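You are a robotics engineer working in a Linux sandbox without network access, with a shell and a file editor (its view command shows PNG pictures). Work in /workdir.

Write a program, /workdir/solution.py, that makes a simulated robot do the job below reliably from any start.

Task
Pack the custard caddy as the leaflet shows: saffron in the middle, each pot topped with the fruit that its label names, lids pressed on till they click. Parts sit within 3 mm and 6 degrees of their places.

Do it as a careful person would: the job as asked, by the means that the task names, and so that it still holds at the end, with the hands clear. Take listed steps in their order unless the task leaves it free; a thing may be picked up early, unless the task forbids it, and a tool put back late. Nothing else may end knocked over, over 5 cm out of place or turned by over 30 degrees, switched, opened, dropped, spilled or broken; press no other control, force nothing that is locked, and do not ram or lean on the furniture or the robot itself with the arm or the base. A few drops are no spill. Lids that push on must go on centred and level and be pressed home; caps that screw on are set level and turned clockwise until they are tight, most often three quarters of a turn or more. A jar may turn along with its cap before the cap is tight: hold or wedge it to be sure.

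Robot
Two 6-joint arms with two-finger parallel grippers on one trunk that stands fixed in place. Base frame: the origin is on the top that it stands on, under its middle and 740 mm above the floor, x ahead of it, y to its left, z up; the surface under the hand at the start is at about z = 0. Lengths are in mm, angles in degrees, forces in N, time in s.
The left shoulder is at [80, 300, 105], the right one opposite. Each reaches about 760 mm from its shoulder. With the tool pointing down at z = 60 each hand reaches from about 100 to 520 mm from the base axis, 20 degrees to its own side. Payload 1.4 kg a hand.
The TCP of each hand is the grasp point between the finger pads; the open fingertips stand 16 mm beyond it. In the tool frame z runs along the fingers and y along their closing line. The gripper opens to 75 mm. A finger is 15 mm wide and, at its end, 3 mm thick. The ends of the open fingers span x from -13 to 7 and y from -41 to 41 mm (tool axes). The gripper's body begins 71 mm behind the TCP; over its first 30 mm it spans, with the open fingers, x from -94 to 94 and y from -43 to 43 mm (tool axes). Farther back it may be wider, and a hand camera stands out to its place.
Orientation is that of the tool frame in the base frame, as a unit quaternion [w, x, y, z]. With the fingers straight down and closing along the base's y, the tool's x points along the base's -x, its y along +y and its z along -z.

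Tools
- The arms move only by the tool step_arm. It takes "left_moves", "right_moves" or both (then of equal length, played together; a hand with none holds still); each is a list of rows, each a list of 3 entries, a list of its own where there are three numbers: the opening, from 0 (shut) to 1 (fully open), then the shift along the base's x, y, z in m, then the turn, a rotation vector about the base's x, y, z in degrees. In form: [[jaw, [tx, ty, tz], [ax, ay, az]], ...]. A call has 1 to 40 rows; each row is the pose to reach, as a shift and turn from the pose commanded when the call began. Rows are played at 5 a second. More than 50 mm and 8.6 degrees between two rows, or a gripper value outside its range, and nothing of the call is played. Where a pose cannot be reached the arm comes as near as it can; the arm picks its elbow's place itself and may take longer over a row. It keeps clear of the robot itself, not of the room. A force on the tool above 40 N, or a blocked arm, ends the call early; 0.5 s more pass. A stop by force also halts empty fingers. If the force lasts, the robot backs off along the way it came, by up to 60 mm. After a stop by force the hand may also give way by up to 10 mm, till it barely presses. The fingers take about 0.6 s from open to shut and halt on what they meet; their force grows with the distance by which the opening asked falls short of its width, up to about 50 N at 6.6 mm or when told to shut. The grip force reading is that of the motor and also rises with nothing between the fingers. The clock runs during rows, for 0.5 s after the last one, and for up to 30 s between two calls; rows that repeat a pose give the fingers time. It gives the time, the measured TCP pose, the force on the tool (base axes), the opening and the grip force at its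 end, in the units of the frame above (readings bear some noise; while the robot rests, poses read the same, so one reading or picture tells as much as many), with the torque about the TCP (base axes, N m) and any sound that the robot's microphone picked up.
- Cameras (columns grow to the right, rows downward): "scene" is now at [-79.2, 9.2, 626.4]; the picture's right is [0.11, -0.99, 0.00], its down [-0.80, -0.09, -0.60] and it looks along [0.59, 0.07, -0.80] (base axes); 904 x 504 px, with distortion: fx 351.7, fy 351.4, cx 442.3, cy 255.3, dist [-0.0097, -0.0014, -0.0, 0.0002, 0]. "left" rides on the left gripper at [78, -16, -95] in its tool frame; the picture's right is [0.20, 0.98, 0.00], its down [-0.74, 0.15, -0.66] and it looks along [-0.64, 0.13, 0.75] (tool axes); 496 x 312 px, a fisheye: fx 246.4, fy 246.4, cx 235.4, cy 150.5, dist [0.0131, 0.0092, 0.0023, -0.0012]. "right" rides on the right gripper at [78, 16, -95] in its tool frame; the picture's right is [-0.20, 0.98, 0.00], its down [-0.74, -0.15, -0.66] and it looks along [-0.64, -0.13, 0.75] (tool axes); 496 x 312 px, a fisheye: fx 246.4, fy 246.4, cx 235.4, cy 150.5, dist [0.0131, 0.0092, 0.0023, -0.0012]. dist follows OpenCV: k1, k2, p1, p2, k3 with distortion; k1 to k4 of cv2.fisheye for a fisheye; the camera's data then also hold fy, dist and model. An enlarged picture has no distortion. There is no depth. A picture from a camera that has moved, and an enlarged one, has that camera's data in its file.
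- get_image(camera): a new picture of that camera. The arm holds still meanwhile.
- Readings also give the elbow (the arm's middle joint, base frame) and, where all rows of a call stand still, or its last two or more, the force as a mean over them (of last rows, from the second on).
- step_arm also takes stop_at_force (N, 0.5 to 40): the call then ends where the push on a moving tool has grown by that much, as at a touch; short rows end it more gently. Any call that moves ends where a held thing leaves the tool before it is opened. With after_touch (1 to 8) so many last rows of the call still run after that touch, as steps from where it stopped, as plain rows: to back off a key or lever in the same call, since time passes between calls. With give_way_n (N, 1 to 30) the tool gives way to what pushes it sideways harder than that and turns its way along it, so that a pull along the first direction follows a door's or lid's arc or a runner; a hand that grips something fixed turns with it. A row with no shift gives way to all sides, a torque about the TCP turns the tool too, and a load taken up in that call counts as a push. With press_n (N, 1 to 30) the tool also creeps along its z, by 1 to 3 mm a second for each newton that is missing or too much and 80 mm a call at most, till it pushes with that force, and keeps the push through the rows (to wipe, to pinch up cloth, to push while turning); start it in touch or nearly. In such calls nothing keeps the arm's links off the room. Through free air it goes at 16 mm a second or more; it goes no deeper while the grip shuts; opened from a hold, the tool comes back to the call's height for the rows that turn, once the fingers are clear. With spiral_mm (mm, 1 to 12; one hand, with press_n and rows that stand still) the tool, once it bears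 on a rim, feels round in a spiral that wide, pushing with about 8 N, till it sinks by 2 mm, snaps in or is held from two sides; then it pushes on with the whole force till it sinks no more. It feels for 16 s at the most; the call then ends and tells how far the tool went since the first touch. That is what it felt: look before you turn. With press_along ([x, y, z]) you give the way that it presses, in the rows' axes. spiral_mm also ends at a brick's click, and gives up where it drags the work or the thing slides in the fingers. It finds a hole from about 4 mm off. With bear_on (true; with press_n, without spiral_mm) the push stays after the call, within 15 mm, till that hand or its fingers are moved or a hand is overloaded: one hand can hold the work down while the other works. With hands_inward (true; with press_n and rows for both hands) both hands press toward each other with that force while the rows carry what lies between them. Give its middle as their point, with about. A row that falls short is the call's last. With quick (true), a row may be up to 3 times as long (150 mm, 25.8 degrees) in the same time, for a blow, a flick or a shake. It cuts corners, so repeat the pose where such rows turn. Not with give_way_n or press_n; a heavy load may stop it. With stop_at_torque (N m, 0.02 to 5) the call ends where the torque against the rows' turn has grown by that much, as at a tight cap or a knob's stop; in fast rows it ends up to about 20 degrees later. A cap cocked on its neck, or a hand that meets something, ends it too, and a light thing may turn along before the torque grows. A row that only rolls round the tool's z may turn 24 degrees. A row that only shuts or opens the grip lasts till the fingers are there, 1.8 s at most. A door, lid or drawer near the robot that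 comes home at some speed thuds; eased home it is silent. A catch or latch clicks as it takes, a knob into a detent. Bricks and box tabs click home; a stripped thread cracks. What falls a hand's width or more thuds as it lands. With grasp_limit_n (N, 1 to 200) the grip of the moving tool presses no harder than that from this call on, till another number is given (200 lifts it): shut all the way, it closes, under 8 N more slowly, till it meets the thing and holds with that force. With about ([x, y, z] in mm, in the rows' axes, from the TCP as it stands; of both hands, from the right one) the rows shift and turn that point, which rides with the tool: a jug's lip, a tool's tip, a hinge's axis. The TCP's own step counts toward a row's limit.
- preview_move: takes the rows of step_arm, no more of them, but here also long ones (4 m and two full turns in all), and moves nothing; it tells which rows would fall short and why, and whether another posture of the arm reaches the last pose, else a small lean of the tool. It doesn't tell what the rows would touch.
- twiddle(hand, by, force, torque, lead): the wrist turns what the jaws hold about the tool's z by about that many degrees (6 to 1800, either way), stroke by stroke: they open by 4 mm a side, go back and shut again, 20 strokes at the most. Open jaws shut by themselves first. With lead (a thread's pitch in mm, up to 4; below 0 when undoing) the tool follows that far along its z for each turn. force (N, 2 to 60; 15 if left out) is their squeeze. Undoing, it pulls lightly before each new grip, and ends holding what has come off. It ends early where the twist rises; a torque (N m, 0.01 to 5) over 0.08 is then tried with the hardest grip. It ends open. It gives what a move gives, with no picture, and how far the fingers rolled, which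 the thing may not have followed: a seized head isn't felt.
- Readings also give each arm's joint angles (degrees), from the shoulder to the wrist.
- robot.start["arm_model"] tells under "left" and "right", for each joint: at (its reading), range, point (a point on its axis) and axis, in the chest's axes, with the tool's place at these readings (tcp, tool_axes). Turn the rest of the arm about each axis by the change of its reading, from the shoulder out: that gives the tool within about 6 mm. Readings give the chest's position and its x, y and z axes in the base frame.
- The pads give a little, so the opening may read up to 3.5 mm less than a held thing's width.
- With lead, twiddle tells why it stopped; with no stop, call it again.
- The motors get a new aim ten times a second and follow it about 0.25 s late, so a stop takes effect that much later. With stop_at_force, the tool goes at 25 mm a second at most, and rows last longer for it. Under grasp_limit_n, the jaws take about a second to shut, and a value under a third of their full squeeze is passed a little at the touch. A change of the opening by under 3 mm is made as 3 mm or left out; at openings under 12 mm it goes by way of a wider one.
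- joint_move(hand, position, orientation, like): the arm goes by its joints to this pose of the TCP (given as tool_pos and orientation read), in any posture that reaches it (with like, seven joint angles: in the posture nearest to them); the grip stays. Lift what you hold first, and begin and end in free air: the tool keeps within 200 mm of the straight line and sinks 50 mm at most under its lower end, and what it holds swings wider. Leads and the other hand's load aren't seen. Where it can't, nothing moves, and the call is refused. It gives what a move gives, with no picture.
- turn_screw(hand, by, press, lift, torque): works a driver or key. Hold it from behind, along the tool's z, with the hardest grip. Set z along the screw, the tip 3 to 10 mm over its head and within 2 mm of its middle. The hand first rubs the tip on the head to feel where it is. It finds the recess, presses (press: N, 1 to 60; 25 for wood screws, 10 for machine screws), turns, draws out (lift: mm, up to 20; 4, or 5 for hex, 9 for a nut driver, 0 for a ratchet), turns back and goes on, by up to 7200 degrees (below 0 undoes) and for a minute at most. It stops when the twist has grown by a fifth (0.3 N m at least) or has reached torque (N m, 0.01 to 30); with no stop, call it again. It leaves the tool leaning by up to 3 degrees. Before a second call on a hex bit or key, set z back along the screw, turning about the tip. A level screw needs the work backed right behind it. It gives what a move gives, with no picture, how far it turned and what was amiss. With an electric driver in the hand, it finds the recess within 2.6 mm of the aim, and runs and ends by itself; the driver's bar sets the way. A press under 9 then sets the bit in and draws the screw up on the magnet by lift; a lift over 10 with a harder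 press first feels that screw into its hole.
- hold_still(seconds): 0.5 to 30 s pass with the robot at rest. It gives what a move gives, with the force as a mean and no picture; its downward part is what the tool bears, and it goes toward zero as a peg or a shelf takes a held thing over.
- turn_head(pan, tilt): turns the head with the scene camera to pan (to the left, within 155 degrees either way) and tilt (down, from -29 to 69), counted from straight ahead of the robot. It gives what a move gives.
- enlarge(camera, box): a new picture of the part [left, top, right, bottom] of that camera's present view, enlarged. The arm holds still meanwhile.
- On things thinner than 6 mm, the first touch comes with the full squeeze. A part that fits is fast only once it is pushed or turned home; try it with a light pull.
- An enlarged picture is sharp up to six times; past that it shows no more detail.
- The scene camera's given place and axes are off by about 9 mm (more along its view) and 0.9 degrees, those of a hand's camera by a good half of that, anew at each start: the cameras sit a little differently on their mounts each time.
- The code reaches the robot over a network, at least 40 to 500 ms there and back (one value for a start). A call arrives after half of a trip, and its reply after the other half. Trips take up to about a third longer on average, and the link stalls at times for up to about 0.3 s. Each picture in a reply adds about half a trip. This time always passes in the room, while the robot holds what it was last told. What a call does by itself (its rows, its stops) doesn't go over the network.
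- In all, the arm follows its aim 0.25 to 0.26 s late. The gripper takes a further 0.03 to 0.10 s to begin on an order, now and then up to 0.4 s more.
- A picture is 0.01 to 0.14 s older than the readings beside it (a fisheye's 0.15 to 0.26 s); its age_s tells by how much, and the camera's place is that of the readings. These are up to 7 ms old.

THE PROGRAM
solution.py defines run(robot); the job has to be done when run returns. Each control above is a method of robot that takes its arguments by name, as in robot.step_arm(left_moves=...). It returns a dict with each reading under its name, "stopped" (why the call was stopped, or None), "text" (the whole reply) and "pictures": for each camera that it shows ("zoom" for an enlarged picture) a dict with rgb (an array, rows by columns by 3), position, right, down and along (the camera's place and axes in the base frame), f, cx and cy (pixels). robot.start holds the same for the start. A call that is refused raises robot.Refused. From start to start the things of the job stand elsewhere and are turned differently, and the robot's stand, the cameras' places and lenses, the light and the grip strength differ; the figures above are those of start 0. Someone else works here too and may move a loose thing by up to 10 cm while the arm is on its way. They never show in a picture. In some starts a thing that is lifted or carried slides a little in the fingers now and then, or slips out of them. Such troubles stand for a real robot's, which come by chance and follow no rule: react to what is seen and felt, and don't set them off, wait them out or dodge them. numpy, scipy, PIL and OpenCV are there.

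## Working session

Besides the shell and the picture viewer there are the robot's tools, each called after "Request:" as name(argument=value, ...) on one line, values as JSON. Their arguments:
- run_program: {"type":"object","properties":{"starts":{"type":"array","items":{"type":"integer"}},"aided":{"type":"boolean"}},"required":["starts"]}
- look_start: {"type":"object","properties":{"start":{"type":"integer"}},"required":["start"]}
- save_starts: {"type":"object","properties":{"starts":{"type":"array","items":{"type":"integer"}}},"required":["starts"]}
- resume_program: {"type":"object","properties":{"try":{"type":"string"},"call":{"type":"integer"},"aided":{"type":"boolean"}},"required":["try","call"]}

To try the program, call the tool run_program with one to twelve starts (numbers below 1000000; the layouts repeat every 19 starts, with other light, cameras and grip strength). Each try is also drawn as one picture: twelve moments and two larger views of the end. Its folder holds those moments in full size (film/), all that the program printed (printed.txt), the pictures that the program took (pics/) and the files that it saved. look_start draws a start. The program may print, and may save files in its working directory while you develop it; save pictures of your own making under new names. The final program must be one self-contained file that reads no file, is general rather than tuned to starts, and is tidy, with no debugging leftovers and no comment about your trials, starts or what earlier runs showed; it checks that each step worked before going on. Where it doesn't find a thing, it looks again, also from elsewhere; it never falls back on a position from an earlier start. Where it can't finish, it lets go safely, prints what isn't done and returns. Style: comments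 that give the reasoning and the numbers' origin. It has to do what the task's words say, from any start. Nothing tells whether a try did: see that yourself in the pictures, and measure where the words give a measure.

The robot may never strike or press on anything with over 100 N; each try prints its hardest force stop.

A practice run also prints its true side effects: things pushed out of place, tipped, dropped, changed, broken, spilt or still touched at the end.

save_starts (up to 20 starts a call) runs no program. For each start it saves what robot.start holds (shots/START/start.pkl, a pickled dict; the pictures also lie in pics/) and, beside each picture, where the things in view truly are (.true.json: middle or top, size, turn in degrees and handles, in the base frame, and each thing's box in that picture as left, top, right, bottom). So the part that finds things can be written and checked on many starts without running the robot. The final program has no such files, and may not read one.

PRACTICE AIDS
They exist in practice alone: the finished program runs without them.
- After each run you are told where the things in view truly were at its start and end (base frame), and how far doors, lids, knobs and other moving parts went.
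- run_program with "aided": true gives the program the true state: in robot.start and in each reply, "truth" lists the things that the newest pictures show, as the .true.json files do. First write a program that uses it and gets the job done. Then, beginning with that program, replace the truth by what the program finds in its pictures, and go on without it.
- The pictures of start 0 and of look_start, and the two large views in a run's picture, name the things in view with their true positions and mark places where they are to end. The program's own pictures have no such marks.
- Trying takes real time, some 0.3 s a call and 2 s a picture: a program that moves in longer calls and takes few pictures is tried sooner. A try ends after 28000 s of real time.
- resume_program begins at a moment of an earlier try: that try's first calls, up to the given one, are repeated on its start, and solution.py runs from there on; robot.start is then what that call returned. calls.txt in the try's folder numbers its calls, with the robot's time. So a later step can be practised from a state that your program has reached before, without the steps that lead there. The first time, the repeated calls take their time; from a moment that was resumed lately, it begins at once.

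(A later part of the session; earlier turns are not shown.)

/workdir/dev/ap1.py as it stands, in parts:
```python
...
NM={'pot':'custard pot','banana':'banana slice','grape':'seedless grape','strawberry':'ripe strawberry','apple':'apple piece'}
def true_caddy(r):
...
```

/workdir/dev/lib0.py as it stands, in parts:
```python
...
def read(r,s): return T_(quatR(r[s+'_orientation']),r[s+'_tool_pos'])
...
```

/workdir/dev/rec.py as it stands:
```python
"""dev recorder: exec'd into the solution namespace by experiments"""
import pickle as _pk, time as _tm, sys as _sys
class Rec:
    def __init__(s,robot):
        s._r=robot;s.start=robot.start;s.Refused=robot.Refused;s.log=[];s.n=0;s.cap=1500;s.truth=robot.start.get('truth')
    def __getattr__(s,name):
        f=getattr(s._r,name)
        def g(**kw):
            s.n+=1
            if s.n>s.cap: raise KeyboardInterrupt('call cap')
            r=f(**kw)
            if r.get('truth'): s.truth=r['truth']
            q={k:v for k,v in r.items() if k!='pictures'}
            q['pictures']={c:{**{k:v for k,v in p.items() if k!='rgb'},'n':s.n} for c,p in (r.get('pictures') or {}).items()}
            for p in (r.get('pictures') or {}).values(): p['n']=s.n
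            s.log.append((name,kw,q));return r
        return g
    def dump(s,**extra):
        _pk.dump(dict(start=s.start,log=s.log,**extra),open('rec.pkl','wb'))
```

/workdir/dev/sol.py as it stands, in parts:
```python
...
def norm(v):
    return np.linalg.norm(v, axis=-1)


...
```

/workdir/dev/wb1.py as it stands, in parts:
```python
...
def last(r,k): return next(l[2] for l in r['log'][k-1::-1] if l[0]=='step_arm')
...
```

```bash
cd /workdir/dev && cat > mv1.py <<'EOF'
from ap1 import *
import glob,re
for n in (61,62,67,68):
  for d in sorted(glob.glob('/workdir/runs/%03d_start*'%n)):
    s=int(d.split('start')[1]);r=rec(n,s);tr=open(d+'/trace.txt').read().splitlines()
    k0=[int(l.split()[0]) for l in tr if ' plan lid' in l]
    if not k0: continue
    C=true_caddy(r);last={};ev=[]
    for i,(name,kw,q) in enumerate(r['log']):
        for x in q.get('truth') or []:
            if x['name'] in NM.values() and x['name']!='custard pot':
                p=np.array(x['centre'])
                if i+1>k0[0] and x['name'] in last and norm(p-last[x['name']])>0.5:
                    l=[l for l in tr if l.split()[0].isdigit() and int(l.split()[0])>=i+1 and l.split()[1] not in('caddy','way')][0].split()
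                    pl=[l for l in tr if ' plan ' in l and int(l.split()[0])<=i][-1].split()[3]
                    ev.append('%s@%d(%s %s)%s'%(x['name'].split()[-1 if 'r' in x['name'][:1] or 'seed' in x['name'] else 0][:3],i+1,l[1],pl[:3],(C[:3,:3].T@(p-last[x['name']])).round().astype(int)[:2]))
                last[x['name']]=p
    if ev: print(n,s,' '.join(ev[:8]))
EOF
python3 mv1.py
```

```text
61 249 str@383(pressed str)[0 1]
61 250 app@318(down app)[-1  1] ban@383(down ban)[-1  0] gra@416(down gra)[-1  0]
61 251 ban@471(down ban)[-1  0]
61 252 app@396(down app)[-1  0]
61 253 app@406(pressed app)[-1  0] app@407(pressed app)[1 0] app@476(pressed ban)[-1  0] ban@477(pressed ban)[0 1] gra@509(down gra)[0 1]
61 254 app@370(down app)[-1  0] str@408(down str)[1 0] str@416(above str)[-1  0] ban@440(down ban)[-1  0]
61 255 ban@351(pressed ban)[1 0] gra@383(pressed gra)[1 0] app@419(pressed app)[1 1]
61 256 app@388(pressed app)[0 1] app@390(pressed app)[-1  0] ban@411(down ban)[-1  0]
61 257 gra@475(down gra)[ 0 -1] gra@486(pressed gra)[0 1]
61 258 app@382(pressed app)[0 1] ban@457(above ban)[0 1]
61 259 app@364(above app)[0 1] str@420(down str)[ 0 -1] str@430(pressed str)[-1  0] str@431(pressed str)[0 1] str@432(pressed str)[ 1 -1] gra@493(down gra)[0 1] str@505(pressed gra)[0 1]
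61 260 app@430(down app)[ 0 -1] app@441(pressed app)[0 1] gra@533(down gra)[-1  0]
62 262 str@469(down str)[-1  0]
62 263 str@571(placed str)[ 0 -1] app@609(down app)[ 0 -1] app@619(pressed app)[0 1]
62 264 app@521(down app)[1 0] app@530(pressed app)[0 1] ban@590(down ban)[ 0 -1] gra@636(pressed gra)[1 0]
62 265 gra@654(pressed gra)[ 0 -1] ban@718(down ban)[ 0 -1] ban@719(placed ban)[0 1]
62 270 app@380(pressed app)[0 1] app@381(pressed app)[ 0 -1]
62 272 app@526(above app)[-1  0] ban@551(down ban)[-1  0] ban@562(pressed ban)[0 1] ban@563(pressed ban)[ 0 -1] str@595(down str)[0 1]
62 280 app@347(down app)[ 0 -1] app@359(pressed app)[0 1]
62 291 app@477(down app)[-1  1] str@528(above str)[-1  0] str@529(pressed str)[1 0] gra@586(down gra)[-1  0]
67 300 app@404(down app)[ 1 -1]
67 302 app@338(down app)[1 0] str@374(above str)[1 0]
67 304 app@379(placed app)[-1  1]
67 305 ban@382(down ban)[-1 -1]
67 306 str@376(down str)[1 0]
67 307 app@393(down app)[-1  0] ban@466(down ban)[-1  0]
67 308 app@392(down app)[0 1]
67 310 app@390(pressed app)[-1  0] app@392(pressed app)[0 1] gra@528(pressed gra)[0 1]
67 317 str@393(down str)[1 0] str@401(above str)[-1  0] str@402(pressed str)[0 1] gra@459(down gra)[1 0]
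68 320 str@555(DROP str)[ 0 -1] str@600(in str)[ 12 -11] str@603(in str)[ 0 15] str@605(survey str)[ 1 -1] str@663(in str)[-1  0] str@666(above str)[1 0] str@667(above str)[-2  0] str@669(above str)[1 0]
68 321 ban@942(down ban)[-1  0] gra@1015(down gra)[1 0]
68 322 app@573(gripped asi)[0 1] str@609(down str)[-1  0] gra@698(above gra)[ 0 -1] gra@701(down gra)[-1  1] gra@711(above gra)[1 1] gra@712(down gra)[-1 -1] gra@714(placed gra)[0 1] app@780(down app)[ 0 -1]
68 323 app@929(gripped app)[-1  0] ban@1019(pressed ban)[-1  0]
68 326 app@880(pressed app)[-1  0] gra@901(DROP str)[ 0 -1] str@956(down str)[0 1] gra@1220(down gra)[1 0] gra@1229(above gra)[-1  0] gra@1230(pressed gra)[1 0] gra@1233(pressed gra)[0 1]
68 328 gra@680(down gra)[0 1] ban@754(gripped app)[1 0] app@755(in app)[-1  0] str@851(gripped str)[ 0 -1] app@851(gripped str)[-1  0]
```

```bash
cd /workdir; cat build.sh; echo ----; cat build_final.sh; wc -l src/*.py
```

```text
#!/bin/bash
# ./build.sh [extra files]: solution.py = src/*.py + extras ; also dev/sol.py (no extras) for offline use
cd /workdir; cat src/*.py > dev/sol.py; cat dev/sol.py dev/rec.py "$@" > solution.py; python3 -m py_compile solution.py
----
#!/bin/bash
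# solution.py = src/*.py without the log lines
cd /workdir; cat src/*.py > dev/sol.py
python3 - <<'PY'
import re
s=open('/workdir/dev/sol.py').read()
s=s.replace('def log(*a):\n    pass\n\n\n','')
s=re.sub(r'(?m)^ *log\(.*\n','',s)
open('/workdir/solution.py','w').write(s)
print(len(s.splitlines()),'lines; longest',max(map(len,s.splitlines())))
PY
python3 -m py_compile solution.py
    20 src/00_head.py
    99 src/10_geometry.py
   136 src/20_kinematics.py
   326 src/30_edges.py
    79 src/35_solids.py
   295 src/40_shapes.py
   213 src/50_robot.py
   109 src/60_room.py
   285 src/70_survey.py
   222 src/80_plan.py
   761 src/90_job.py
  2545 total
```

```bash
cd /workdir; sed -n 1,420p src/90_job.py
```

```text
# ---------------------------------------------------------------------------
# The job.
# ---------------------------------------------------------------------------

FRUITS = {"apple": APPLE, "banana": BANANA, "strawberry": STRAWBERRY, "grape": GRAPE}
# The leaflet draws the apple's skin and the strawberry's tip toward the caddy's +y, and the banana seeds up.
TURNED_AS_DRAWN = (APPLE, STRAWBERRY)
NEEDED = {TIN: 1, POT: 4, LID: 4, **{fruit: 1 for fruit in FRUITS.values()}}
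# The leaflet's steps, in its order.
STAGES = [[(TIN, "middle")], [(POT, well) for well in WELLS],
          [(FRUITS[well], well) for well in WELLS], [(LID, well) for well in WELLS]]
# How far a part may sit beside its place (mm).
TOLERANCE = 3.0
# The robot itself ends a call at 40 N.
PRESS_FORCES = (12, 17, 21, 24, 27, 30, 33, 36)


def log(*a):
    pass


class Load:
    """A thing in the fingers. `grasp` is its pose in the tool's frame, `taken` that at the grip."""

    def __init__(self, thing, hold, grasp, opening):
        self.thing, self.hold, self.grasp, self.taken, self.opening = thing, hold, grasp, grasp, opening


class Job:
    def __init__(self, robot):
        self.robot, self.head = robot, None
        self.arms = [Arm(robot, "left"), Arm(robot, "right")]
        self.caddy, self.fixed, self.loose, self.packed = None, ROBOT_PARTS, [], {}
        self.bumps, self.silent, self.handled = [], set(), None
        # A picture with nothing usable in it shows up as a failed computation.
        self.troubles = (Trouble, robot.Refused, ValueError, IndexError, ArithmeticError, cv2.error)

    # --- what is where ---

    def around(self, *without):
        things = self.fixed + self.loose + [self.caddy] + list(self.packed.values())
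        return [t for t in things if t is not None and t not in without]

    @property
    def boards(self):
        return [t for t in self.fixed if t.shape is Board]

    def caddy_shape(self):
        return Caddy([well for part, well in self.packed if part in (TIN, POT)])

    def seat(self, part, well):
        return self.caddy.pose @ seat_in_caddy(part, well)

    def near_seat(self, thing, well):
        return norm(thing.pose[:3, 3] - self.seat(thing.shape, well)[:3, 3]) < 5

    def over_caddy(self, thing):
        return Caddy.solid.beside(self.caddy.own(thing.middle)) < 1

    def move_caddy(self, T):
        for thing in filter(self.over_caddy, self.loose):
            thing.pose = T @ inv(self.caddy.pose) @ thing.pose
        self.caddy = Thing(Caddy, T)
        for (part, well), thing in self.packed.items():
            thing.pose = self.seat(part, well)

    def hide_packed(self, view):
        for thing in self.packed.values():
            view.hide(thing.outline, 1.5)
        return view

    def missing(self, part):
        return NEEDED.get(part, 1) - sum(thing.shape is part for thing in self.around())

    def sweep(self, view, margin):
        """Adds the missing parts that a top view shows beside the known things."""
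        for thing in self.around(*ROBOT_PARTS, *self.boards):
            view.hide(thing.cloud, margin)
        self.loose += find_large(POT, self.missing(POT), view, custard_map(view), self.boards)
        self.loose += find_small(list(filter(self.missing, (TIN, *FRUITS.values(), LEMON))), view, self.boards)
        self.loose += find_large(LID, self.missing(LID), view, lid_map(view), self.boards)

    def survey(self):
        """Finds everything anew with the scene camera; only what is known to lie on the caddy is kept."""
        self.head = self.head or Head(self.robot)
        tiles = self.head.tiles()
        self.move_caddy(self.head.find_caddy(tiles, self.caddy_shape(), [self.caddy.pose] if self.caddy else []))
        view = self.head.overview(tiles)
        leaflet = find_leaflet(view, self.caddy.pose)
        for thing in leaflet:
            view.hide(thing.cloud, 6)
        self.fixed = ROBOT_PARTS + leaflet + find_boards(view)
        self.loose = list(filter(self.over_caddy, self.loose))
        self.sweep(view, 2)
        # Of two things that touch in the picture, the second shows once the first is known.
        if any(map(self.missing, NEEDED)):
            self.sweep(view, 2)
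        log("survey", self)

    def scan(self, arm, place, radius, distances, earlier=(), sought=None):
        """A View of a place from above, less the known things.

        A part may lie on the caddy and its pots, though. These are shown unless a pot is still
        to come, for which they would be mistaken.
        """
        self.look_down_on(arm, place, distances, earlier)
        if Caddy.solid.beside(self.caddy.own(place)) < 30:
            self.follow_caddy(arm)
        wide, view = arm.look(place + ring(300, 0)), arm.look(place + ring(radius, 0))
        wide.hide(self.caddy.cloud)
        view.plain, view.white = False, wide.white
        pots = [thing for thing in self.packed.values() if thing.shape is POT]
        view.screens = [self.caddy] + pots * (len(pots) == len(WELLS))
        for thing in self.around(*ROBOT_PARTS, *self.boards, *view.screens, sought):
            view.hide(thing.outline, 2)
        return view

    @property
    def supports(self):
        return self.boards + [self.caddy] + list(self.packed.values())

    def pinpoint(self, thing):
        """Measures a find from two sides, however it may lie. A false one doesn't fit both views in one place."""
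        part, arm, views, pairs = thing.shape, self.arms[int(thing.middle[1] < 0)], [], []
        for _ in range(2):
            views.append(self.scan(arm, thing.middle, 70, [220, 260], views, thing))
        for view, other in (views, views[::-1]):
            as_found = fit(part, thing.pose, view, part.leeway(thing.pose, 5, 10), tries=3)
            for first in [as_found] + hunt(part, view, thing.middle, 24, self.supports, 200)[:25]:
                # The other view mostly tells how far away it is.
                second = fit(part, first.pose, other, part.leeway(first.pose, (1.5, 1.5, 5), 5, view.camera[:3, :3]))
                both = np.sqrt(merit(view, part, first) * merit(other, part, second))
                # It can't lie in anything. It seldom lies higher up, on another loose thing.
                sunk = lift_needed(part, second.pose, self.supports)
                pairs.append((both / (1 + max(sunk - 5, 0) / 10 + np.clip(-sunk - 6, 0, 20) / 100), second.pose))
        value, T = max(pairs, key=lambda pair: pair[0])
        log("pinpoint", views, thing, value, T)
        thing.pose = T
        # True parts come to 0.4 or more, false ones to 0.3 at most.
        if value < 0.34:
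            self.loose.remove(thing)

    def pinpoint_new(self, known):
        for thing in [t for t in self.loose if t.shape in NEEDED]:
            if not any(other.shape is thing.shape and norm(other.middle - thing.middle) < 12 for other in known):
                self.pinpoint(thing)

    def search(self):
        """Seeks what is missing with the hands' cameras: where it was last, on the caddy, then all over the table."""
        places = [self.handled.middle] if self.handled else []
        places += [self.caddy.middle + side * Y for side in (-20, 20)]
        places += [np.array([x, y, 0]) for y, x in zip(*grid([-90, -290, -490, 90, 290, 490], [230, 450]))]
        for place in places:
            if not any(map(self.missing, NEEDED)):
                break
            arm = self.arms[int(place[1] < self.caddy.middle[1])]
            view, known = self.scan(arm, place * [1, 1, 0] + 30 * UP, 160, [300, 340]), list(self.loose)
            self.sweep(top_view([view]), 8)
            log("search", self, view)
            self.pinpoint_new(known)
            for part in filter(self.missing, NEEDED):
                tried = []
                for found in hunt(part, view, place, 130, self.supports, 1200 if part is LID else 400):
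                    thing = Thing(part, found.pose)
                    if len(tried) == 3 or merit(view, part, found) < 0.2 or not self.missing(part):
                        break
                    if all(norm(thing.middle - middle) > 25 for middle in tried):
                        log("fallen", view, thing, found, place)
                        tried.append(thing.middle)
                        self.loose.append(thing)
                        self.pinpoint(thing)

    def sight_caddy(self, arm, shift, turn, tries=2):
        """The caddy as this arm's camera sees it now, past what is packed and what is held."""
        T = self.caddy.pose
        view = self.hide_packed(arm.look(place_of(T, block((-110, -115, CADDY_TOP), (110, 110, CADDY_TOP + 0.1), 30))))
        for thing in self.loose:
            view.hide(thing.outline, 1.5)
        # Before its calibration an arm can be 45 mm out.
        for guesses in (T, shifted(T, np.vstack([ring(8 + 2 * shift, 0, 6), ring(12 + 4 * shift, 0, 10)]))):
            found = fit(self.caddy_shape(), guesses, view, freedom(shift, turn, lever=view.eye - T[:3, 3]), tries)
            log("caddy", view, self.caddy_shape(), found, T)
            if found.score > 0.45:
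                return found.pose
        raise Trouble("the caddy isn't where it was")

    def follow_caddy(self, arm):
        """Takes the caddy to be where the hand sees it, so that the arm's own errors cancel."""
        self.move_caddy(self.sight_caddy(arm, 2, 0.6))

    def calibrate(self, arm):
        """Finds the camera's place from the fingers, and the arm's errors from eight views of the caddy."""
        view = arm.look(place_of(arm.tool, finger_points(arm.opening)[:72]))
        view.camera, view.hidden = np.eye(4), 0 * view.hidden
        guess = inv(arm.model.mount)
        fingers = fit(Fingers(arm.opening), guess, view, freedom(6, 0.5, lever=-guess[:3, 3]), tries=4)
        sightings = []
        while len(sightings) < 8:
            tools = outlooks(arm.model, self.caddy.middle, [240, 320], self.around(), 39)
            tools = tools[tools[:, 2, 3] > 130]
            joints = arm.model.joints_for(tools)
            # Each view is as unlike the earlier ones as can be; the inner joints count for more.
            novelty = [norm((joints - q) * [2, 1.5, 1.5, 1, 1, 0.5]) for q, _ in sightings]
            self.travel(arm, tools[np.argmax(np.min(novelty, 0) if novelty else arm.model.slack(tools))])
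            seen = self.sight_caddy(arm, *((8, 3, 4) if len(sightings) < 2 else (3, 0.8)))
            sightings.append((arm.q, self.caddy.pose @ inv(seen) @ arm.camera))
            arm.model = arm.model.calibrated(sightings, fingers if fingers.score > 0.5 else None)
        arm.calibrated = True
        log("calibrated", arm, fingers, sightings)

    # --- getting about ---

    def check(self, arm, went_through):
        """After a move: the load is still there, and nothing stopped the arm."""
        load = arm.load
        if load:
            load.thing.pose = arm.tool @ load.grasp
            if arm.opening < load.opening - 6 or (arm.lost_hold and not went_through):
                # Fingers that haven't shut may still cradle it, so they go on as if they held it.
                load.opening = arm.opening
                if arm.opening < 3:
                    arm.load = None
                    self.loose.remove(load.thing)
                log("slip", arm, load)
                raise Trouble("the %s slipped in the fingers" % load.thing.shape.name)
        if not went_through:
            raise Trouble("the %s arm was stopped: %s" % (arm.side, arm.reply["stopped"] or "something is in its way"))

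    def go(self, arm, joints):
        points, held = hand_points(max(arm.jaw, arm.opening), arm.model.mount), arm.load and arm.load.thing
        if held:
            points = np.vstack([points, place_of(arm.load.grasp, held.shape.solid.cloud)])
        path = way_between(arm.model, arm.q, joints, points, self.around(held))
        if path is None:
            raise Trouble("the %s arm finds no free way" % arm.side)
        self.check(arm, arm.follow(path, CARRY_PACE if held else FREE_PACE))

    def travel(self, arm, tool):
        for other in self.arms:
            if other is not arm:
                self.park(other)
        self.go(arm, arm.model.joints_for(tool))

    def park(self, arm):
        if abs(arm.q - REST[arm.side]).max() > 4 * DEG:
            self.go(arm, REST[arm.side])

    # --- measuring parts with a hand's camera ---

    def look_at(self, arm, thing, margin):
        """A close View. The hand's shadow spoils the hues, so any change of colour counts as an edge."""
        view = arm.look(thing.middle + BALL * (norm(thing.shape.solid.half[1:]) + margin))
        view.plain, view.screens = False, [self.caddy] if thing.pose[2, 3] < CADDY_TOP + 30 else []
        opaque = self.boards + [other for other in self.packed.values() if other.shape in (TIN, POT)]
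        view.screens += [other for other in opaque if other.shape.solid.beside(other.own(thing.middle)) > 0]
        return view

    def inspect(self, arm, thing, wide, any_way_round=True):
        """Measures a loose thing, searching more widely if it has to. Its height is known the better over the caddy."""
        part, (height, doubt) = thing.shape, (0.5, 0.03) if self.over_caddy(thing) else (2.0, None)
        view = self.look_at(arm, thing, 22 if wide else 8)
        guesses = thing.pose[None]
        if wide and any_way_round and not self.over_caddy(thing):
            rests = part.rests[:1] if part.spins and tilt_of(thing.pose) < 45 * DEG else part.rests
            guesses = np.concatenate([guesses, resting_guesses(part, view, thing.middle, self.boards, rests)])
            view.plain = True
        shift, turn = (4, 8) if wide else (1.5, 3)
        fits = [fit(part, T, view, part.lying_leeway(T, shift, turn, height), 2, doubt) for T in guesses]
        found = max(fits, key=lambda f: f.score * f.shown
                    + (tip_merit(view, f.pose, thing.pose) if part is STRAWBERRY else 0))
        log("inspect", view, part, found, thing.pose)
        if found.is_real(view) and (wide or found.score > 0.45):
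            # The banana slice's outline is the same either way up; only a good look at a face tells which it is.
            other_way = part is BANANA and found.pose[:3, 2] @ thing.pose[:3, 2] < -0.5
            thing.pose = turned_over(found.pose) if other_way else found.pose
            if part is BANANA and wide and any_way_round and found.score > 0.55:
                view.screens = self.around(thing)
                thing.pose = seeds_on_top(view, thing.pose)
                log("seeds", thing.pose[:3, 2].round(2).tolist())
        elif not wide:
            self.inspect(arm, thing, True, False)
        else:
            self.loose.remove(thing)
            raise Trouble("the %s isn't where it was" % part.name)

    def check_grasp(self, arm):
        """Measures how the held part sits in the fingers: as it did before, unless it is seen to have slid."""
        load, part = arm.load, arm.load.thing.shape
        view = self.look_at(arm, load.thing, 7)
        guess, axes = arm.tool @ load.taken, arm.tool[:3, :3]
        shape = part
        if part in (BANANA, LID):
            shape = Squeezed(part, load.taken[1, :3], min((arm.opening + 0.5) / load.hold.width, 1))
        found = fit(shape, guess, view, part.leeway(guess, (0.7, 0.7, 0.7), (1, 2.5, 1.5), axes), tries=2)
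        slid = fit(shape, guess, view, part.leeway(guess, (3, 1.5, 5), (2, 8, 4), axes), tries=4)
        log("slid", found.score, slid.score)
        if slid.score > found.score + 0.1 and slid.is_real(view):
            found, load.taken = slid, inv(arm.tool) @ slid.pose
        log("in hand", view, part, found, guess, shape)
        if not found.is_real(view):
            raise Trouble("the %s doesn't sit in the fingers as it should" % part.name)
        load.thing.pose, load.grasp = found.pose, inv(arm.tool) @ found.pose

    def home_in(self, arm, look, wanted, within):
        """Corrects until a picture from that very place agrees as well; false if the hand is blocked."""
        for _ in range(4):
            if not arm.settle(wanted(), within):
                return False
            look()
            if arm.miss(wanted()) < 1.3 * within:
                break
        return True

    # --- taking a part ---

    def plan(self, thing, well):
        """The first hold that can be made to work, keeping off places where the fingers were stopped if it can."""
        part = thing.shape
        for bumps in [self.bumps] + [[]] * bool(self.bumps):
            for hold in HOLDS[part]:
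                for any_spin in (False, True) if part in TURNED_AS_DRAWN else (True,):
                    goal = Goal(self.seat(part, well), any_spin, True)
                    move = plan(self.arms, thing, hold, goal, self.around(thing) + bumps)
                    if move.cost < np.inf:
                        return move
        return move

    def approach(self, thing, well, move):
        """Looks at a thing from the planned side and thinks again, until the plan stands."""
        if thing.shape is STRAWBERRY or (thing.shape is BANANA and abs(thing.pose[2, 2]) < 0.7):
            # The hand that comes for them may see neither the berry's leaves nor a face of a slice on edge.
            self.look_down_on(move.arm, thing.middle, [170, 200], facing=thing.pose[:3, 2])
            self.inspect(move.arm, thing, True)
            move = self.plan(thing, well)
        for _ in range(3):
            arm = move.arm
            if move.cost == np.inf:
                break
            arm.open_to(move.hold.opening)
            tools = np.array([backed(thing.pose @ move.grip, d) for d in np.linspace(LOOK_FAR, LOOK_NEAR, 5)])
            room = clearance(tools, hand_points(arm.jaw, arm.model.mount), self.around(thing))
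            room = np.minimum(room, own_room(arm.model, tools, hand_points(arm.jaw, arm.model.mount)))
            self.travel(arm, next(iter(tools[(arm.model.slack(tools) > 0) & (room > 5)]), tools[-1]))
            self.inspect(arm, thing, True)
            move = self.plan(thing, well)
            if move.arm is arm and norm(step_between(arm.tool, thing.pose @ move.grip)[3:]) < 30 * DEG:
                break
        return move

    def grip(self, arm, thing, hold):
        """Shuts the fingers, which pushes the part to the middle between them."""
        arm.set_jaw(0, grasp_limit_n=hold.force)
        log("gripped", arm, thing)
        if not -7 < arm.opening - hold.width < 4:
            arm.set_jaw(hold.width + hold.play)
            raise Trouble("the fingers missed the %s" % thing.shape.name)
        grasp = inv(arm.tool) @ thing.pose
        arm.load = Load(thing, hold, shifted(grasp, -Y * place_of(grasp, hold.height * UP)[1]), arm.opening)

    def take(self, thing, move):
        arm, hold, part = move.arm, move.hold, thing.shape
        planned = inv(pose(p=thing.middle)) @ thing.pose @ move.grip

        def tool():
            # A round fruit's heading is only roughly seen, so the hand keeps to the planned one.
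            return shifted(planned, thing.middle) if part.rolls else thing.pose @ move.grip

        def look():
            self.inspect(arm, thing, False)

        arm.open_to(hold.opening)
        self.travel(arm, backed(tool(), LOOK_NEAR))
        if self.over_caddy(thing):
            self.follow_caddy(arm)
        look()
        # Aim with the fingertips just short of the part, so that the last stretch is a short one.
        overlap = FINGERTIP - place_of(inv(move.grip), part.hull.cloud)[:, 2].min()
        if not (arm.settle(backed(tool(), min(overlap + 4, LOOK_NEAR)), 1.5 if hold is HOLDS[part][0] else 1.0)
                and arm.glide(tool()) and not (arm.strained and arm.miss(tool()) > 4)
                and self.home_in(arm, look, tool, 1.8)):
            tips = [(0, side * (arm.opening / 2 + 2), FINGERTIP) for side in (-1, 1)]
            self.bumps += [Thing(Bump, arm.tool @ pose(p=tip)) for tip in tips]
            # Drawn together, fingers that were pushed against something come free without carrying it off.
            arm.set_jaw(hold.width + 3, grasp_limit_n=6)
            raise Trouble("something is in the fingers' way at the %s" % part.name)
        log("before grip", arm, tool(), thing)
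        self.grip(arm, thing, hold)
        self.check(arm, arm.rise(LIFT))
        self.check_grasp(arm)
        self.bumps = []

    def nudge(self, thing):
        """Pushes a thing that is too hemmed in for a grip toward free room."""
        found = way_to_nudge(self.arms, thing, self.around(thing))
        log("nudge", found and (found[0].side, found[2]))
        if found:
            arm, tool, push = found
            beside = shifted(tool, -thing.middle)
            self.travel(arm, shifted(tool, LIFT * UP))
            if self.over_caddy(thing):
                self.follow_caddy(arm)
            self.inspect(arm, thing, False)
            arm.set_jaw(0, grasp_limit_n=10)
            tool = shifted(beside, thing.middle)
            if arm.settle(shifted(tool, (LIFT - 15) * UP), 1.0) and arm.glide(tool) and arm.miss(tool) < 4:
                arm.glide(shifted(tool, push), stop_at_force=6)

    # --- leaving it ---

    def leaving_pose(self, arm, goal):
        T = way_to_leave(arm.model, arm.load, goal, self.around(arm.load.thing))
        if T is None:
            raise Trouble("the %s can't be put there from this grip" % arm.load.thing.shape.name)
        return T

    def let_go(self, arm):
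        """Fingers that can't open freely are wedged, and would carry the work off: they try higher up."""
        load = arm.load
```

```bash
cd /workdir; sed -n 420,761p src/90_job.py
```

```text
        load = arm.load
        for _ in range(3):
            arm.set_jaw(max(load.opening, load.hold.width) + load.hold.play)
            log("opened", arm.opening - arm.jaw)
            if arm.opening > arm.jaw - 1.2:
                break
            arm.set_jaw(0)
            arm.rise(4)
        else:
            arm.set_jaw(load.hold.width + 2)
        arm.load = None

    def set_down(self, arm, goal):
        load, T = arm.load, self.leaving_pose(arm, goal)
        self.travel(arm, shifted(T, 25 * UP) @ inv(load.grasp))
        # If it meets the table early and slides in the fingers, it is down all the same.
        arm.glide(T @ inv(load.grasp))
        self.let_go(arm)
        load.thing.pose = goal.pose if load.thing.shape.spins or tilt_of(inv(goal.pose) @ T) > DEG else T
        self.check(arm, arm.rise(LIFT))

    def release_height(self, load, seat):
        """The least at which the opened fingers miss the pot even if the hand sinks by 2.5 mm.

        A round fruit that fell even that far would roll, so it is always let go at its lowest.
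        """
        heights = load.hold.drop + np.arange(0, 8, 0.5)
        tools = shifted(seat, (heights - 2.5)[:, None] * UP) @ inv(load.grasp)
        clear = clearance(tools, finger_points(load.hold.width + load.hold.play), self.packed.values()) > 1
        return heights[0 if load.thing.shape.rolls else np.argmax(clear) if clear.any() else -1]

    def lay_fruit(self, arm, well, seat):
        """Nothing guides a fruit. It is measured as it lies between the opened fingers, and shifted if need be."""
        fruit, hold = arm.load.thing, arm.load.hold

        def tool():
            # The apple's weight lies toward its skin, and as it lands it slides that way by an eighth of its fall.
            return self.caddy.pose @ seat @ pose(p=drop * (UP - Y / 8 * (fruit.shape is APPLE))) @ inv(arm.load.grasp)

        for tries_left in (3, 2, 1, 0):
            drop = self.release_height(arm.load, self.caddy.pose @ seat)
            self.check(arm, arm.glide(shifted(tool(), UP)))
            self.check(arm, self.home_in(arm, lambda: self.follow_caddy(arm), tool, 0.9))
            log("down", arm, tool(), drop)
            self.let_go(arm)
            beside = self.misplacement(arm, fruit, well)[0]
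            # To hold again, the tips have to reach about to the middle; past the middle of a round fruit.
            above_middle = place_of(arm.tool, FINGERTIP * UP)[2] - fruit.middle[2]
            if not (1.9 < beside < 5 and above_middle < (-1 if fruit.shape.rolls else 2) and tries_left):
                return
            self.grip(arm, fruit, hold)

    def insert(self, arm, well, any_spin):
        """Brings the load over its seat, aims from two heights, lowers it and lets go."""
        load, part = arm.load, arm.load.thing.shape
        seat = inv(self.caddy.pose) @ self.leaving_pose(arm, Goal(self.seat(part, well), any_spin, True))
        # How far above its seat the part first meets something. A lid has to pass over the fruit, too.
        entry = {TIN: WELL_DEPTH, POT: WELL_DEPTH, LID: RIM - SHOULDER}.get(part, RIM - CUSTARD_TOP)
        hover = entry + (34 if part is LID else 15)

        def tool(height):
            return shifted(self.caddy.pose @ seat, height * UP) @ inv(load.grasp)

        def aim():
            self.check_grasp(arm)
            self.follow_caddy(arm)
            self.leaving_pose(arm, Goal(self.caddy.pose @ seat, False, True))

        self.travel(arm, tool(hover))
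        for _ in range(3):
            aim()
            self.check(arm, arm.glide(tool(entry + 4)))
            aim()
            if part in FRUITS.values():
                self.lay_fruit(arm, well, seat)
                break
            self.check(arm, arm.settle(tool(entry + 3), 1.0))
            log("above", arm, tool(entry + 3), "")
            self.check(arm, arm.glide(tool(load.hold.drop)))
            log("down", arm, tool(load.hold.drop), "")
            low_enough = tool(min(entry - 2, 5))[2, 3]
            if arm.tool[2, 3] > low_enough and not arm.strained:
                # Far out, the joints' friction may swallow the last millimetres.
                self.check(arm, arm.glide(tool(load.hold.drop)))
                log("down", arm, tool(load.hold.drop), "again")
            if arm.tool[2, 3] < low_enough:
                self.let_go(arm)
                break
            self.check(arm, arm.rise(entry + 10))
        else:
            raise Trouble("the %s won't go in" % part.name)
        self.check(arm, arm.rise(LIFT))

    def look_down_on(self, arm, point, distances, earlier=(), facing=0 * UP):
        """Takes the hand to where it sees a point from as high above as it can.

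        It keeps 35 degrees off any earlier views, and off the plane of a face with the given normal.
        """
        tools = outlooks(arm.model, point, distances, self.around(), 20, 20 * DEG)
        if len(tools):
            sights = unit((tools @ arm.model.mount)[:, :3, 3] - point)
            worth = np.arcsin(sights[:, 2]) - 0.15 * norm(step_between(arm.tool, tools)[:, 3:])
            worth += 3 * np.minimum(abs(sights @ facing), 35 * DEG)
            for view in earlier:
                worth += 3 * np.minimum(norm(sights - unit(view.eye - point)), 35 * DEG)
            self.travel(arm, tools[np.argmax(worth)])

    def misplacement(self, arm, thing, well):
        """How far a part that was just left lies beside its seat and above it, and its tilt; infinite if unseen."""
        part = thing.shape
        self.follow_caddy(arm)
        seat = self.seat(part, well)
        guess = thing.pose = standing(*seat[:3, 3], yaw_of(thing.pose))
        view = self.look_at(arm, thing, 12)
        if part in FRUITS.values():
            # It lies at a known height, which tells its distance better than its size does.
            found = fit(part, guess, view, part.leeway(guess, (2, 2, 0.3), (1, 1, 12)), tries=4, doubt=0.03)
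        else:
            found = fit(part, guess, view, part.leeway(guess, (0.6, 0.6, 1.5), 0.7), tries=3)
        astray = fit(part, guess, view, part.leeway(guess, 3.5, 7), tries=5)
        log("slid", found.score, astray.score)
        found = astray if astray.score > found.score + 0.1 else found
        log("placed", view, part, found, guess)
        if not found.is_real(view):
            return np.full(3, np.inf)
        thing.pose = found.pose
        offset = thing.middle - place_of(seat, part.solid.middle)
        return norm(offset[:2]), offset[2], tilt_of(inv(seat) @ found.pose)

    def press(self, arm, lid):
        """Presses a lid with the shut fingers' tips on the middle of its top; true if it has clicked."""
        axes = tool_axes(*grid(HEADINGS * DEG, np.arange(-30, 46, 7.5) * DEG))
        # A leaning finger touches with the lower corner of its tip.
        corner = np.where(axes[:, 2, :1] < -0.05, 6, np.where(axes[:, 2, :1] > 0.05, -7, 0)) * X + FINGERTIP * UP
        tools = pose(axes, place_of(lid.pose, 2 * LID.solid.middle) - (axes @ corner[..., None])[..., 0])
        cost = effort(arm.model, tools, 0, self.around(lid), strict=False)
        tool = tools[np.argmin(cost + norm(step_between(arm.tool, tools)[:, 3:]))]
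        self.travel(arm, shifted(tool, 14 * UP))
        arm.set_jaw(0, grasp_limit_n=10)
        arm.settle(shifted(tool, 5 * UP), 1.5)
        self.check(arm, arm.glide(tool))
        log("above", arm, tool, "")
        arm.press(PRESS_FORCES)
        log("pressed", arm.clicked, arm.reply["stopped"] or "")
        self.check(arm, arm.rise(LIFT + 15))
        return any(a.clicked for a in self.arms)

    def sits_right(self, arm, thing, well, allowed):
        """Is a part down and level, within `allowed` of its seat? None if it isn't seen there."""
        beside, above, tilt = self.misplacement(arm, thing, well)
        return None if beside == np.inf else bool(beside <= allowed and above <= 4 and tilt <= 5 * DEG)

    def finish(self, arm, thing, well, refusals):
        """Checks a part that was left at its seat, and presses it if it's a lid. Is it home?"""
        part, allowed = thing.shape, TOLERANCE
        if part in FRUITS.values():
            # The error in measuring is kept back, less of it with each try; the other parts' seats centre them.
            allowed -= max(1.0 - 0.2 * refusals, 0.3)
            self.look_down_on(arm, place_of(self.seat(part, well), part.solid.middle), [170, 200])
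        if part is LID and any(a.clicked for a in self.arms):
            # It has caught as it was set on, so it needs no look, only the press.
            thing.pose = self.seat(part, well)
        elif not self.sits_right(arm, thing, well, allowed):
            return False
        if part is not LID or self.press(arm, thing) or self.press(arm, thing):
            self.silent.discard(well)
            return True
        # A lid that stays silent is set on anew once; after that it is left, and reported at the end.
        again = well in self.silent
        self.silent.add(well)
        return again

    def pack(self, part, well):
        """Brings a part to its seat; false if none of its kind can be gripped as things stand."""
        refusals = 0
        for _ in range(8):
            things = [t for t in self.loose if t.shape is part]
            choices = [(self.plan(t, well), t) for t in list(filter(self.over_caddy, things)) or things]
            if not choices:
                raise Trouble("no %s is in sight" % part.name)
            move, thing = min(choices, key=lambda c: c[0].cost)
            self.handled = thing
            if move.cost == np.inf:
                return False
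            log("plan", part, well, move, thing)
            move = self.approach(thing, well, move)
            if move.cost == np.inf:
                continue
            # Seen from this side, a part may turn out to be at its seat already.
            home = self.near_seat(thing, well) and not refusals and self.finish(move.arm, thing, well, refusals)
            if not home:
                self.take(thing, move)
                if not move.goal.final:
                    self.set_down(move.arm, move.goal)
                    continue
                self.insert(move.arm, well, move.goal.any_spin)
                home = self.finish(move.arm, thing, well, refusals)
            if home:
                self.count_in(thing, well)
                return True
            refusals += 1
        raise Trouble("the %s doesn't come to sit right" % part.name)

    def recheck(self):
        """Whatever went wrong may have shifted a part that has nothing packed on top of it yet."""
        for part, well in [step for stage in STAGES[2::-1] for step in stage if step in self.packed]:
            thing = self.packed[part, well]
            if any(w == well and other.middle[2] > thing.middle[2] for (_, w), other in self.packed.items()):
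                continue
            column = thing.middle + np.arange(0, 80, 10)[:, None] * UP
            fallen = [other for other in self.loose if other.distance(column).min() < 8]
            if fallen:
                # It can't be seen now. A fruit counts as loose until whatever has hit it is cleared away.
                if part in FRUITS.values() and not self.near_seat(fallen[0], well):
                    self.loose.append(self.packed.pop((part, well)))
                continue
            arm = self.arms[int(thing.middle[1] < 0)]
            self.look_down_on(arm, thing.middle, [170, 200])
            self.loose.append(self.packed.pop((part, well)))
            right = self.sits_right(arm, thing, well, TOLERANCE - 0.3)
            if right:
                self.count_in(thing, well)
            elif right is None:
                self.loose.remove(thing)

    def clear_away(self, thing, well):
        """Takes a part off the caddy that lies there before its turn; false if it can't be gripped."""
        self.handled = thing
        move = self.plan(thing, well)
        if move.cost < np.inf:
            log("plan", thing.shape, "aside", move, thing)
            move = self.approach(thing, well, move)
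        if move.cost < np.inf:
            self.take(thing, move)
            self.put_aside(move.arm)
        return move.cost < np.inf

    def count_in(self, thing, well):
        self.loose.remove(thing)
        self.packed[thing.shape, well] = thing
        self.move_caddy(self.caddy.pose)
        for arm in self.arms:
            arm.clicked = False

    def stages(self):
        """What is left to do, stage by stage."""
        stages = [[step for step in stage if step not in self.packed] for stage in STAGES]
        return [stage for stage in stages if stage]

    def put_aside(self, arm):
        """Sets the load down on the nearest free spot that works, upright or else as it is held."""
        thing = arm.load.thing
        rests, R = thing.shape.rests, thing.pose[:3, :3]
        levelled = least_turn(R @ rests[np.argmax(rests[:, 2] @ R[2]), 2], UP) @ R
        for attitude, any_spin in ((UPRIGHT, True), (levelled, False)):
            for spot in free_spots(self.around(thing), thing.middle):
                try:
                    return self.set_down(arm, Goal(resting(thing.shape, attitude, spot), any_spin))
                except Trouble:
                    if not arm.load:
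                        raise
        self.lower_in_place(arm)

    def lower_in_place(self, arm):
        thing = arm.load.thing
        thing.pose = shifted(thing.pose, lift_needed(thing.shape, thing.pose, self.boards + [self.caddy]) * UP)
        arm.glide(thing.pose @ inv(arm.load.grasp), stop_at_force=8)
        self.let_go(arm)
        arm.rise(2 * LIFT)

    def withdraw(self, arm):
        """Takes a hand up clear of all things, and out of the way once it has set down what it holds."""
        if abs(arm.q - REST[arm.side]).max() > 4 * DEG:
            arm.rise(max(130 - arm.tool[2, 3], 0) + 1)
        if arm.load:
            self.check(arm, True)
            self.put_aside(arm)
        self.park(arm)

    def clear_hands(self):
        for arm in self.arms:
            self.withdraw(arm)

    def pack_all(self):
        """Within a stage the wells farthest from the arm that usually serves come first, to save reaching over."""
        while self.stages():
            stage, *later = self.stages()
            foot = FOOT["left" if stage[0][0] is POT else "right"]
            stage.sort(key=lambda step: -norm((self.seat(*step)[:3, 3] - foot)[:2]))
            strays = [(thing, well) for steps in later for part, well in steps for thing in self.loose
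                      if thing.shape is part and self.over_caddy(thing)
                      and not any(self.near_seat(thing, other) for other in WELLS)]
            if not (any(self.clear_away(*stray) for stray in strays) or any(self.pack(*step) for step in stage)):
                self.nudge(self.handled)
                raise Trouble("the %s can't be gripped where it lies" % self.handled.shape.name)

    def work(self):
        """Starts afresh from a new survey after any trouble, for as long as that brings the job on."""
        fruitless = 0
        while fruitless < 6:
            done = len(self.packed)
            try:
                self.clear_hands()
                # Nothing is taken for granted about the thing that gave the trouble.
                known = self.loose = [thing for thing in self.loose if thing is not self.handled]
                self.survey()
                for arm in self.arms:
                    if not arm.calibrated:
                        self.calibrate(arm)
                self.pinpoint_new(known if self.handled else self.loose)
                self.search()
                self.recheck()
                self.search()
                self.pack_all()
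                self.clear_hands()
                return
            except self.troubles as trouble:
                log("TROUBLE", trouble)
                print("Starting afresh: %s." % trouble)
                fruitless = 0 if len(self.packed) > done else fruitless + 1
        self.give_up()

    def give_up(self):
        """Leaves nothing in the hands, and the hands out of the way if they can get there."""
        for arm in self.arms:
            for step in (self.put_aside, self.lower_in_place, self.withdraw):
                try:
                    if arm.load or step == self.withdraw:
                        step(arm)
                except self.troubles as trouble:
                    print("While giving up: %s." % trouble)

    def report(self):
        left = ["the %s at the %s well" % (part.name, well) for stage in self.stages() for part, well in stage]
        left += ["the click of the %s pot's lid" % well for well in sorted(self.silent)]
        print("Not done: %s." % ", ".join(left) if left else "The caddy is packed.")


def run(robot):
    job = Job(robot)
    job.work()
    job.report()
```

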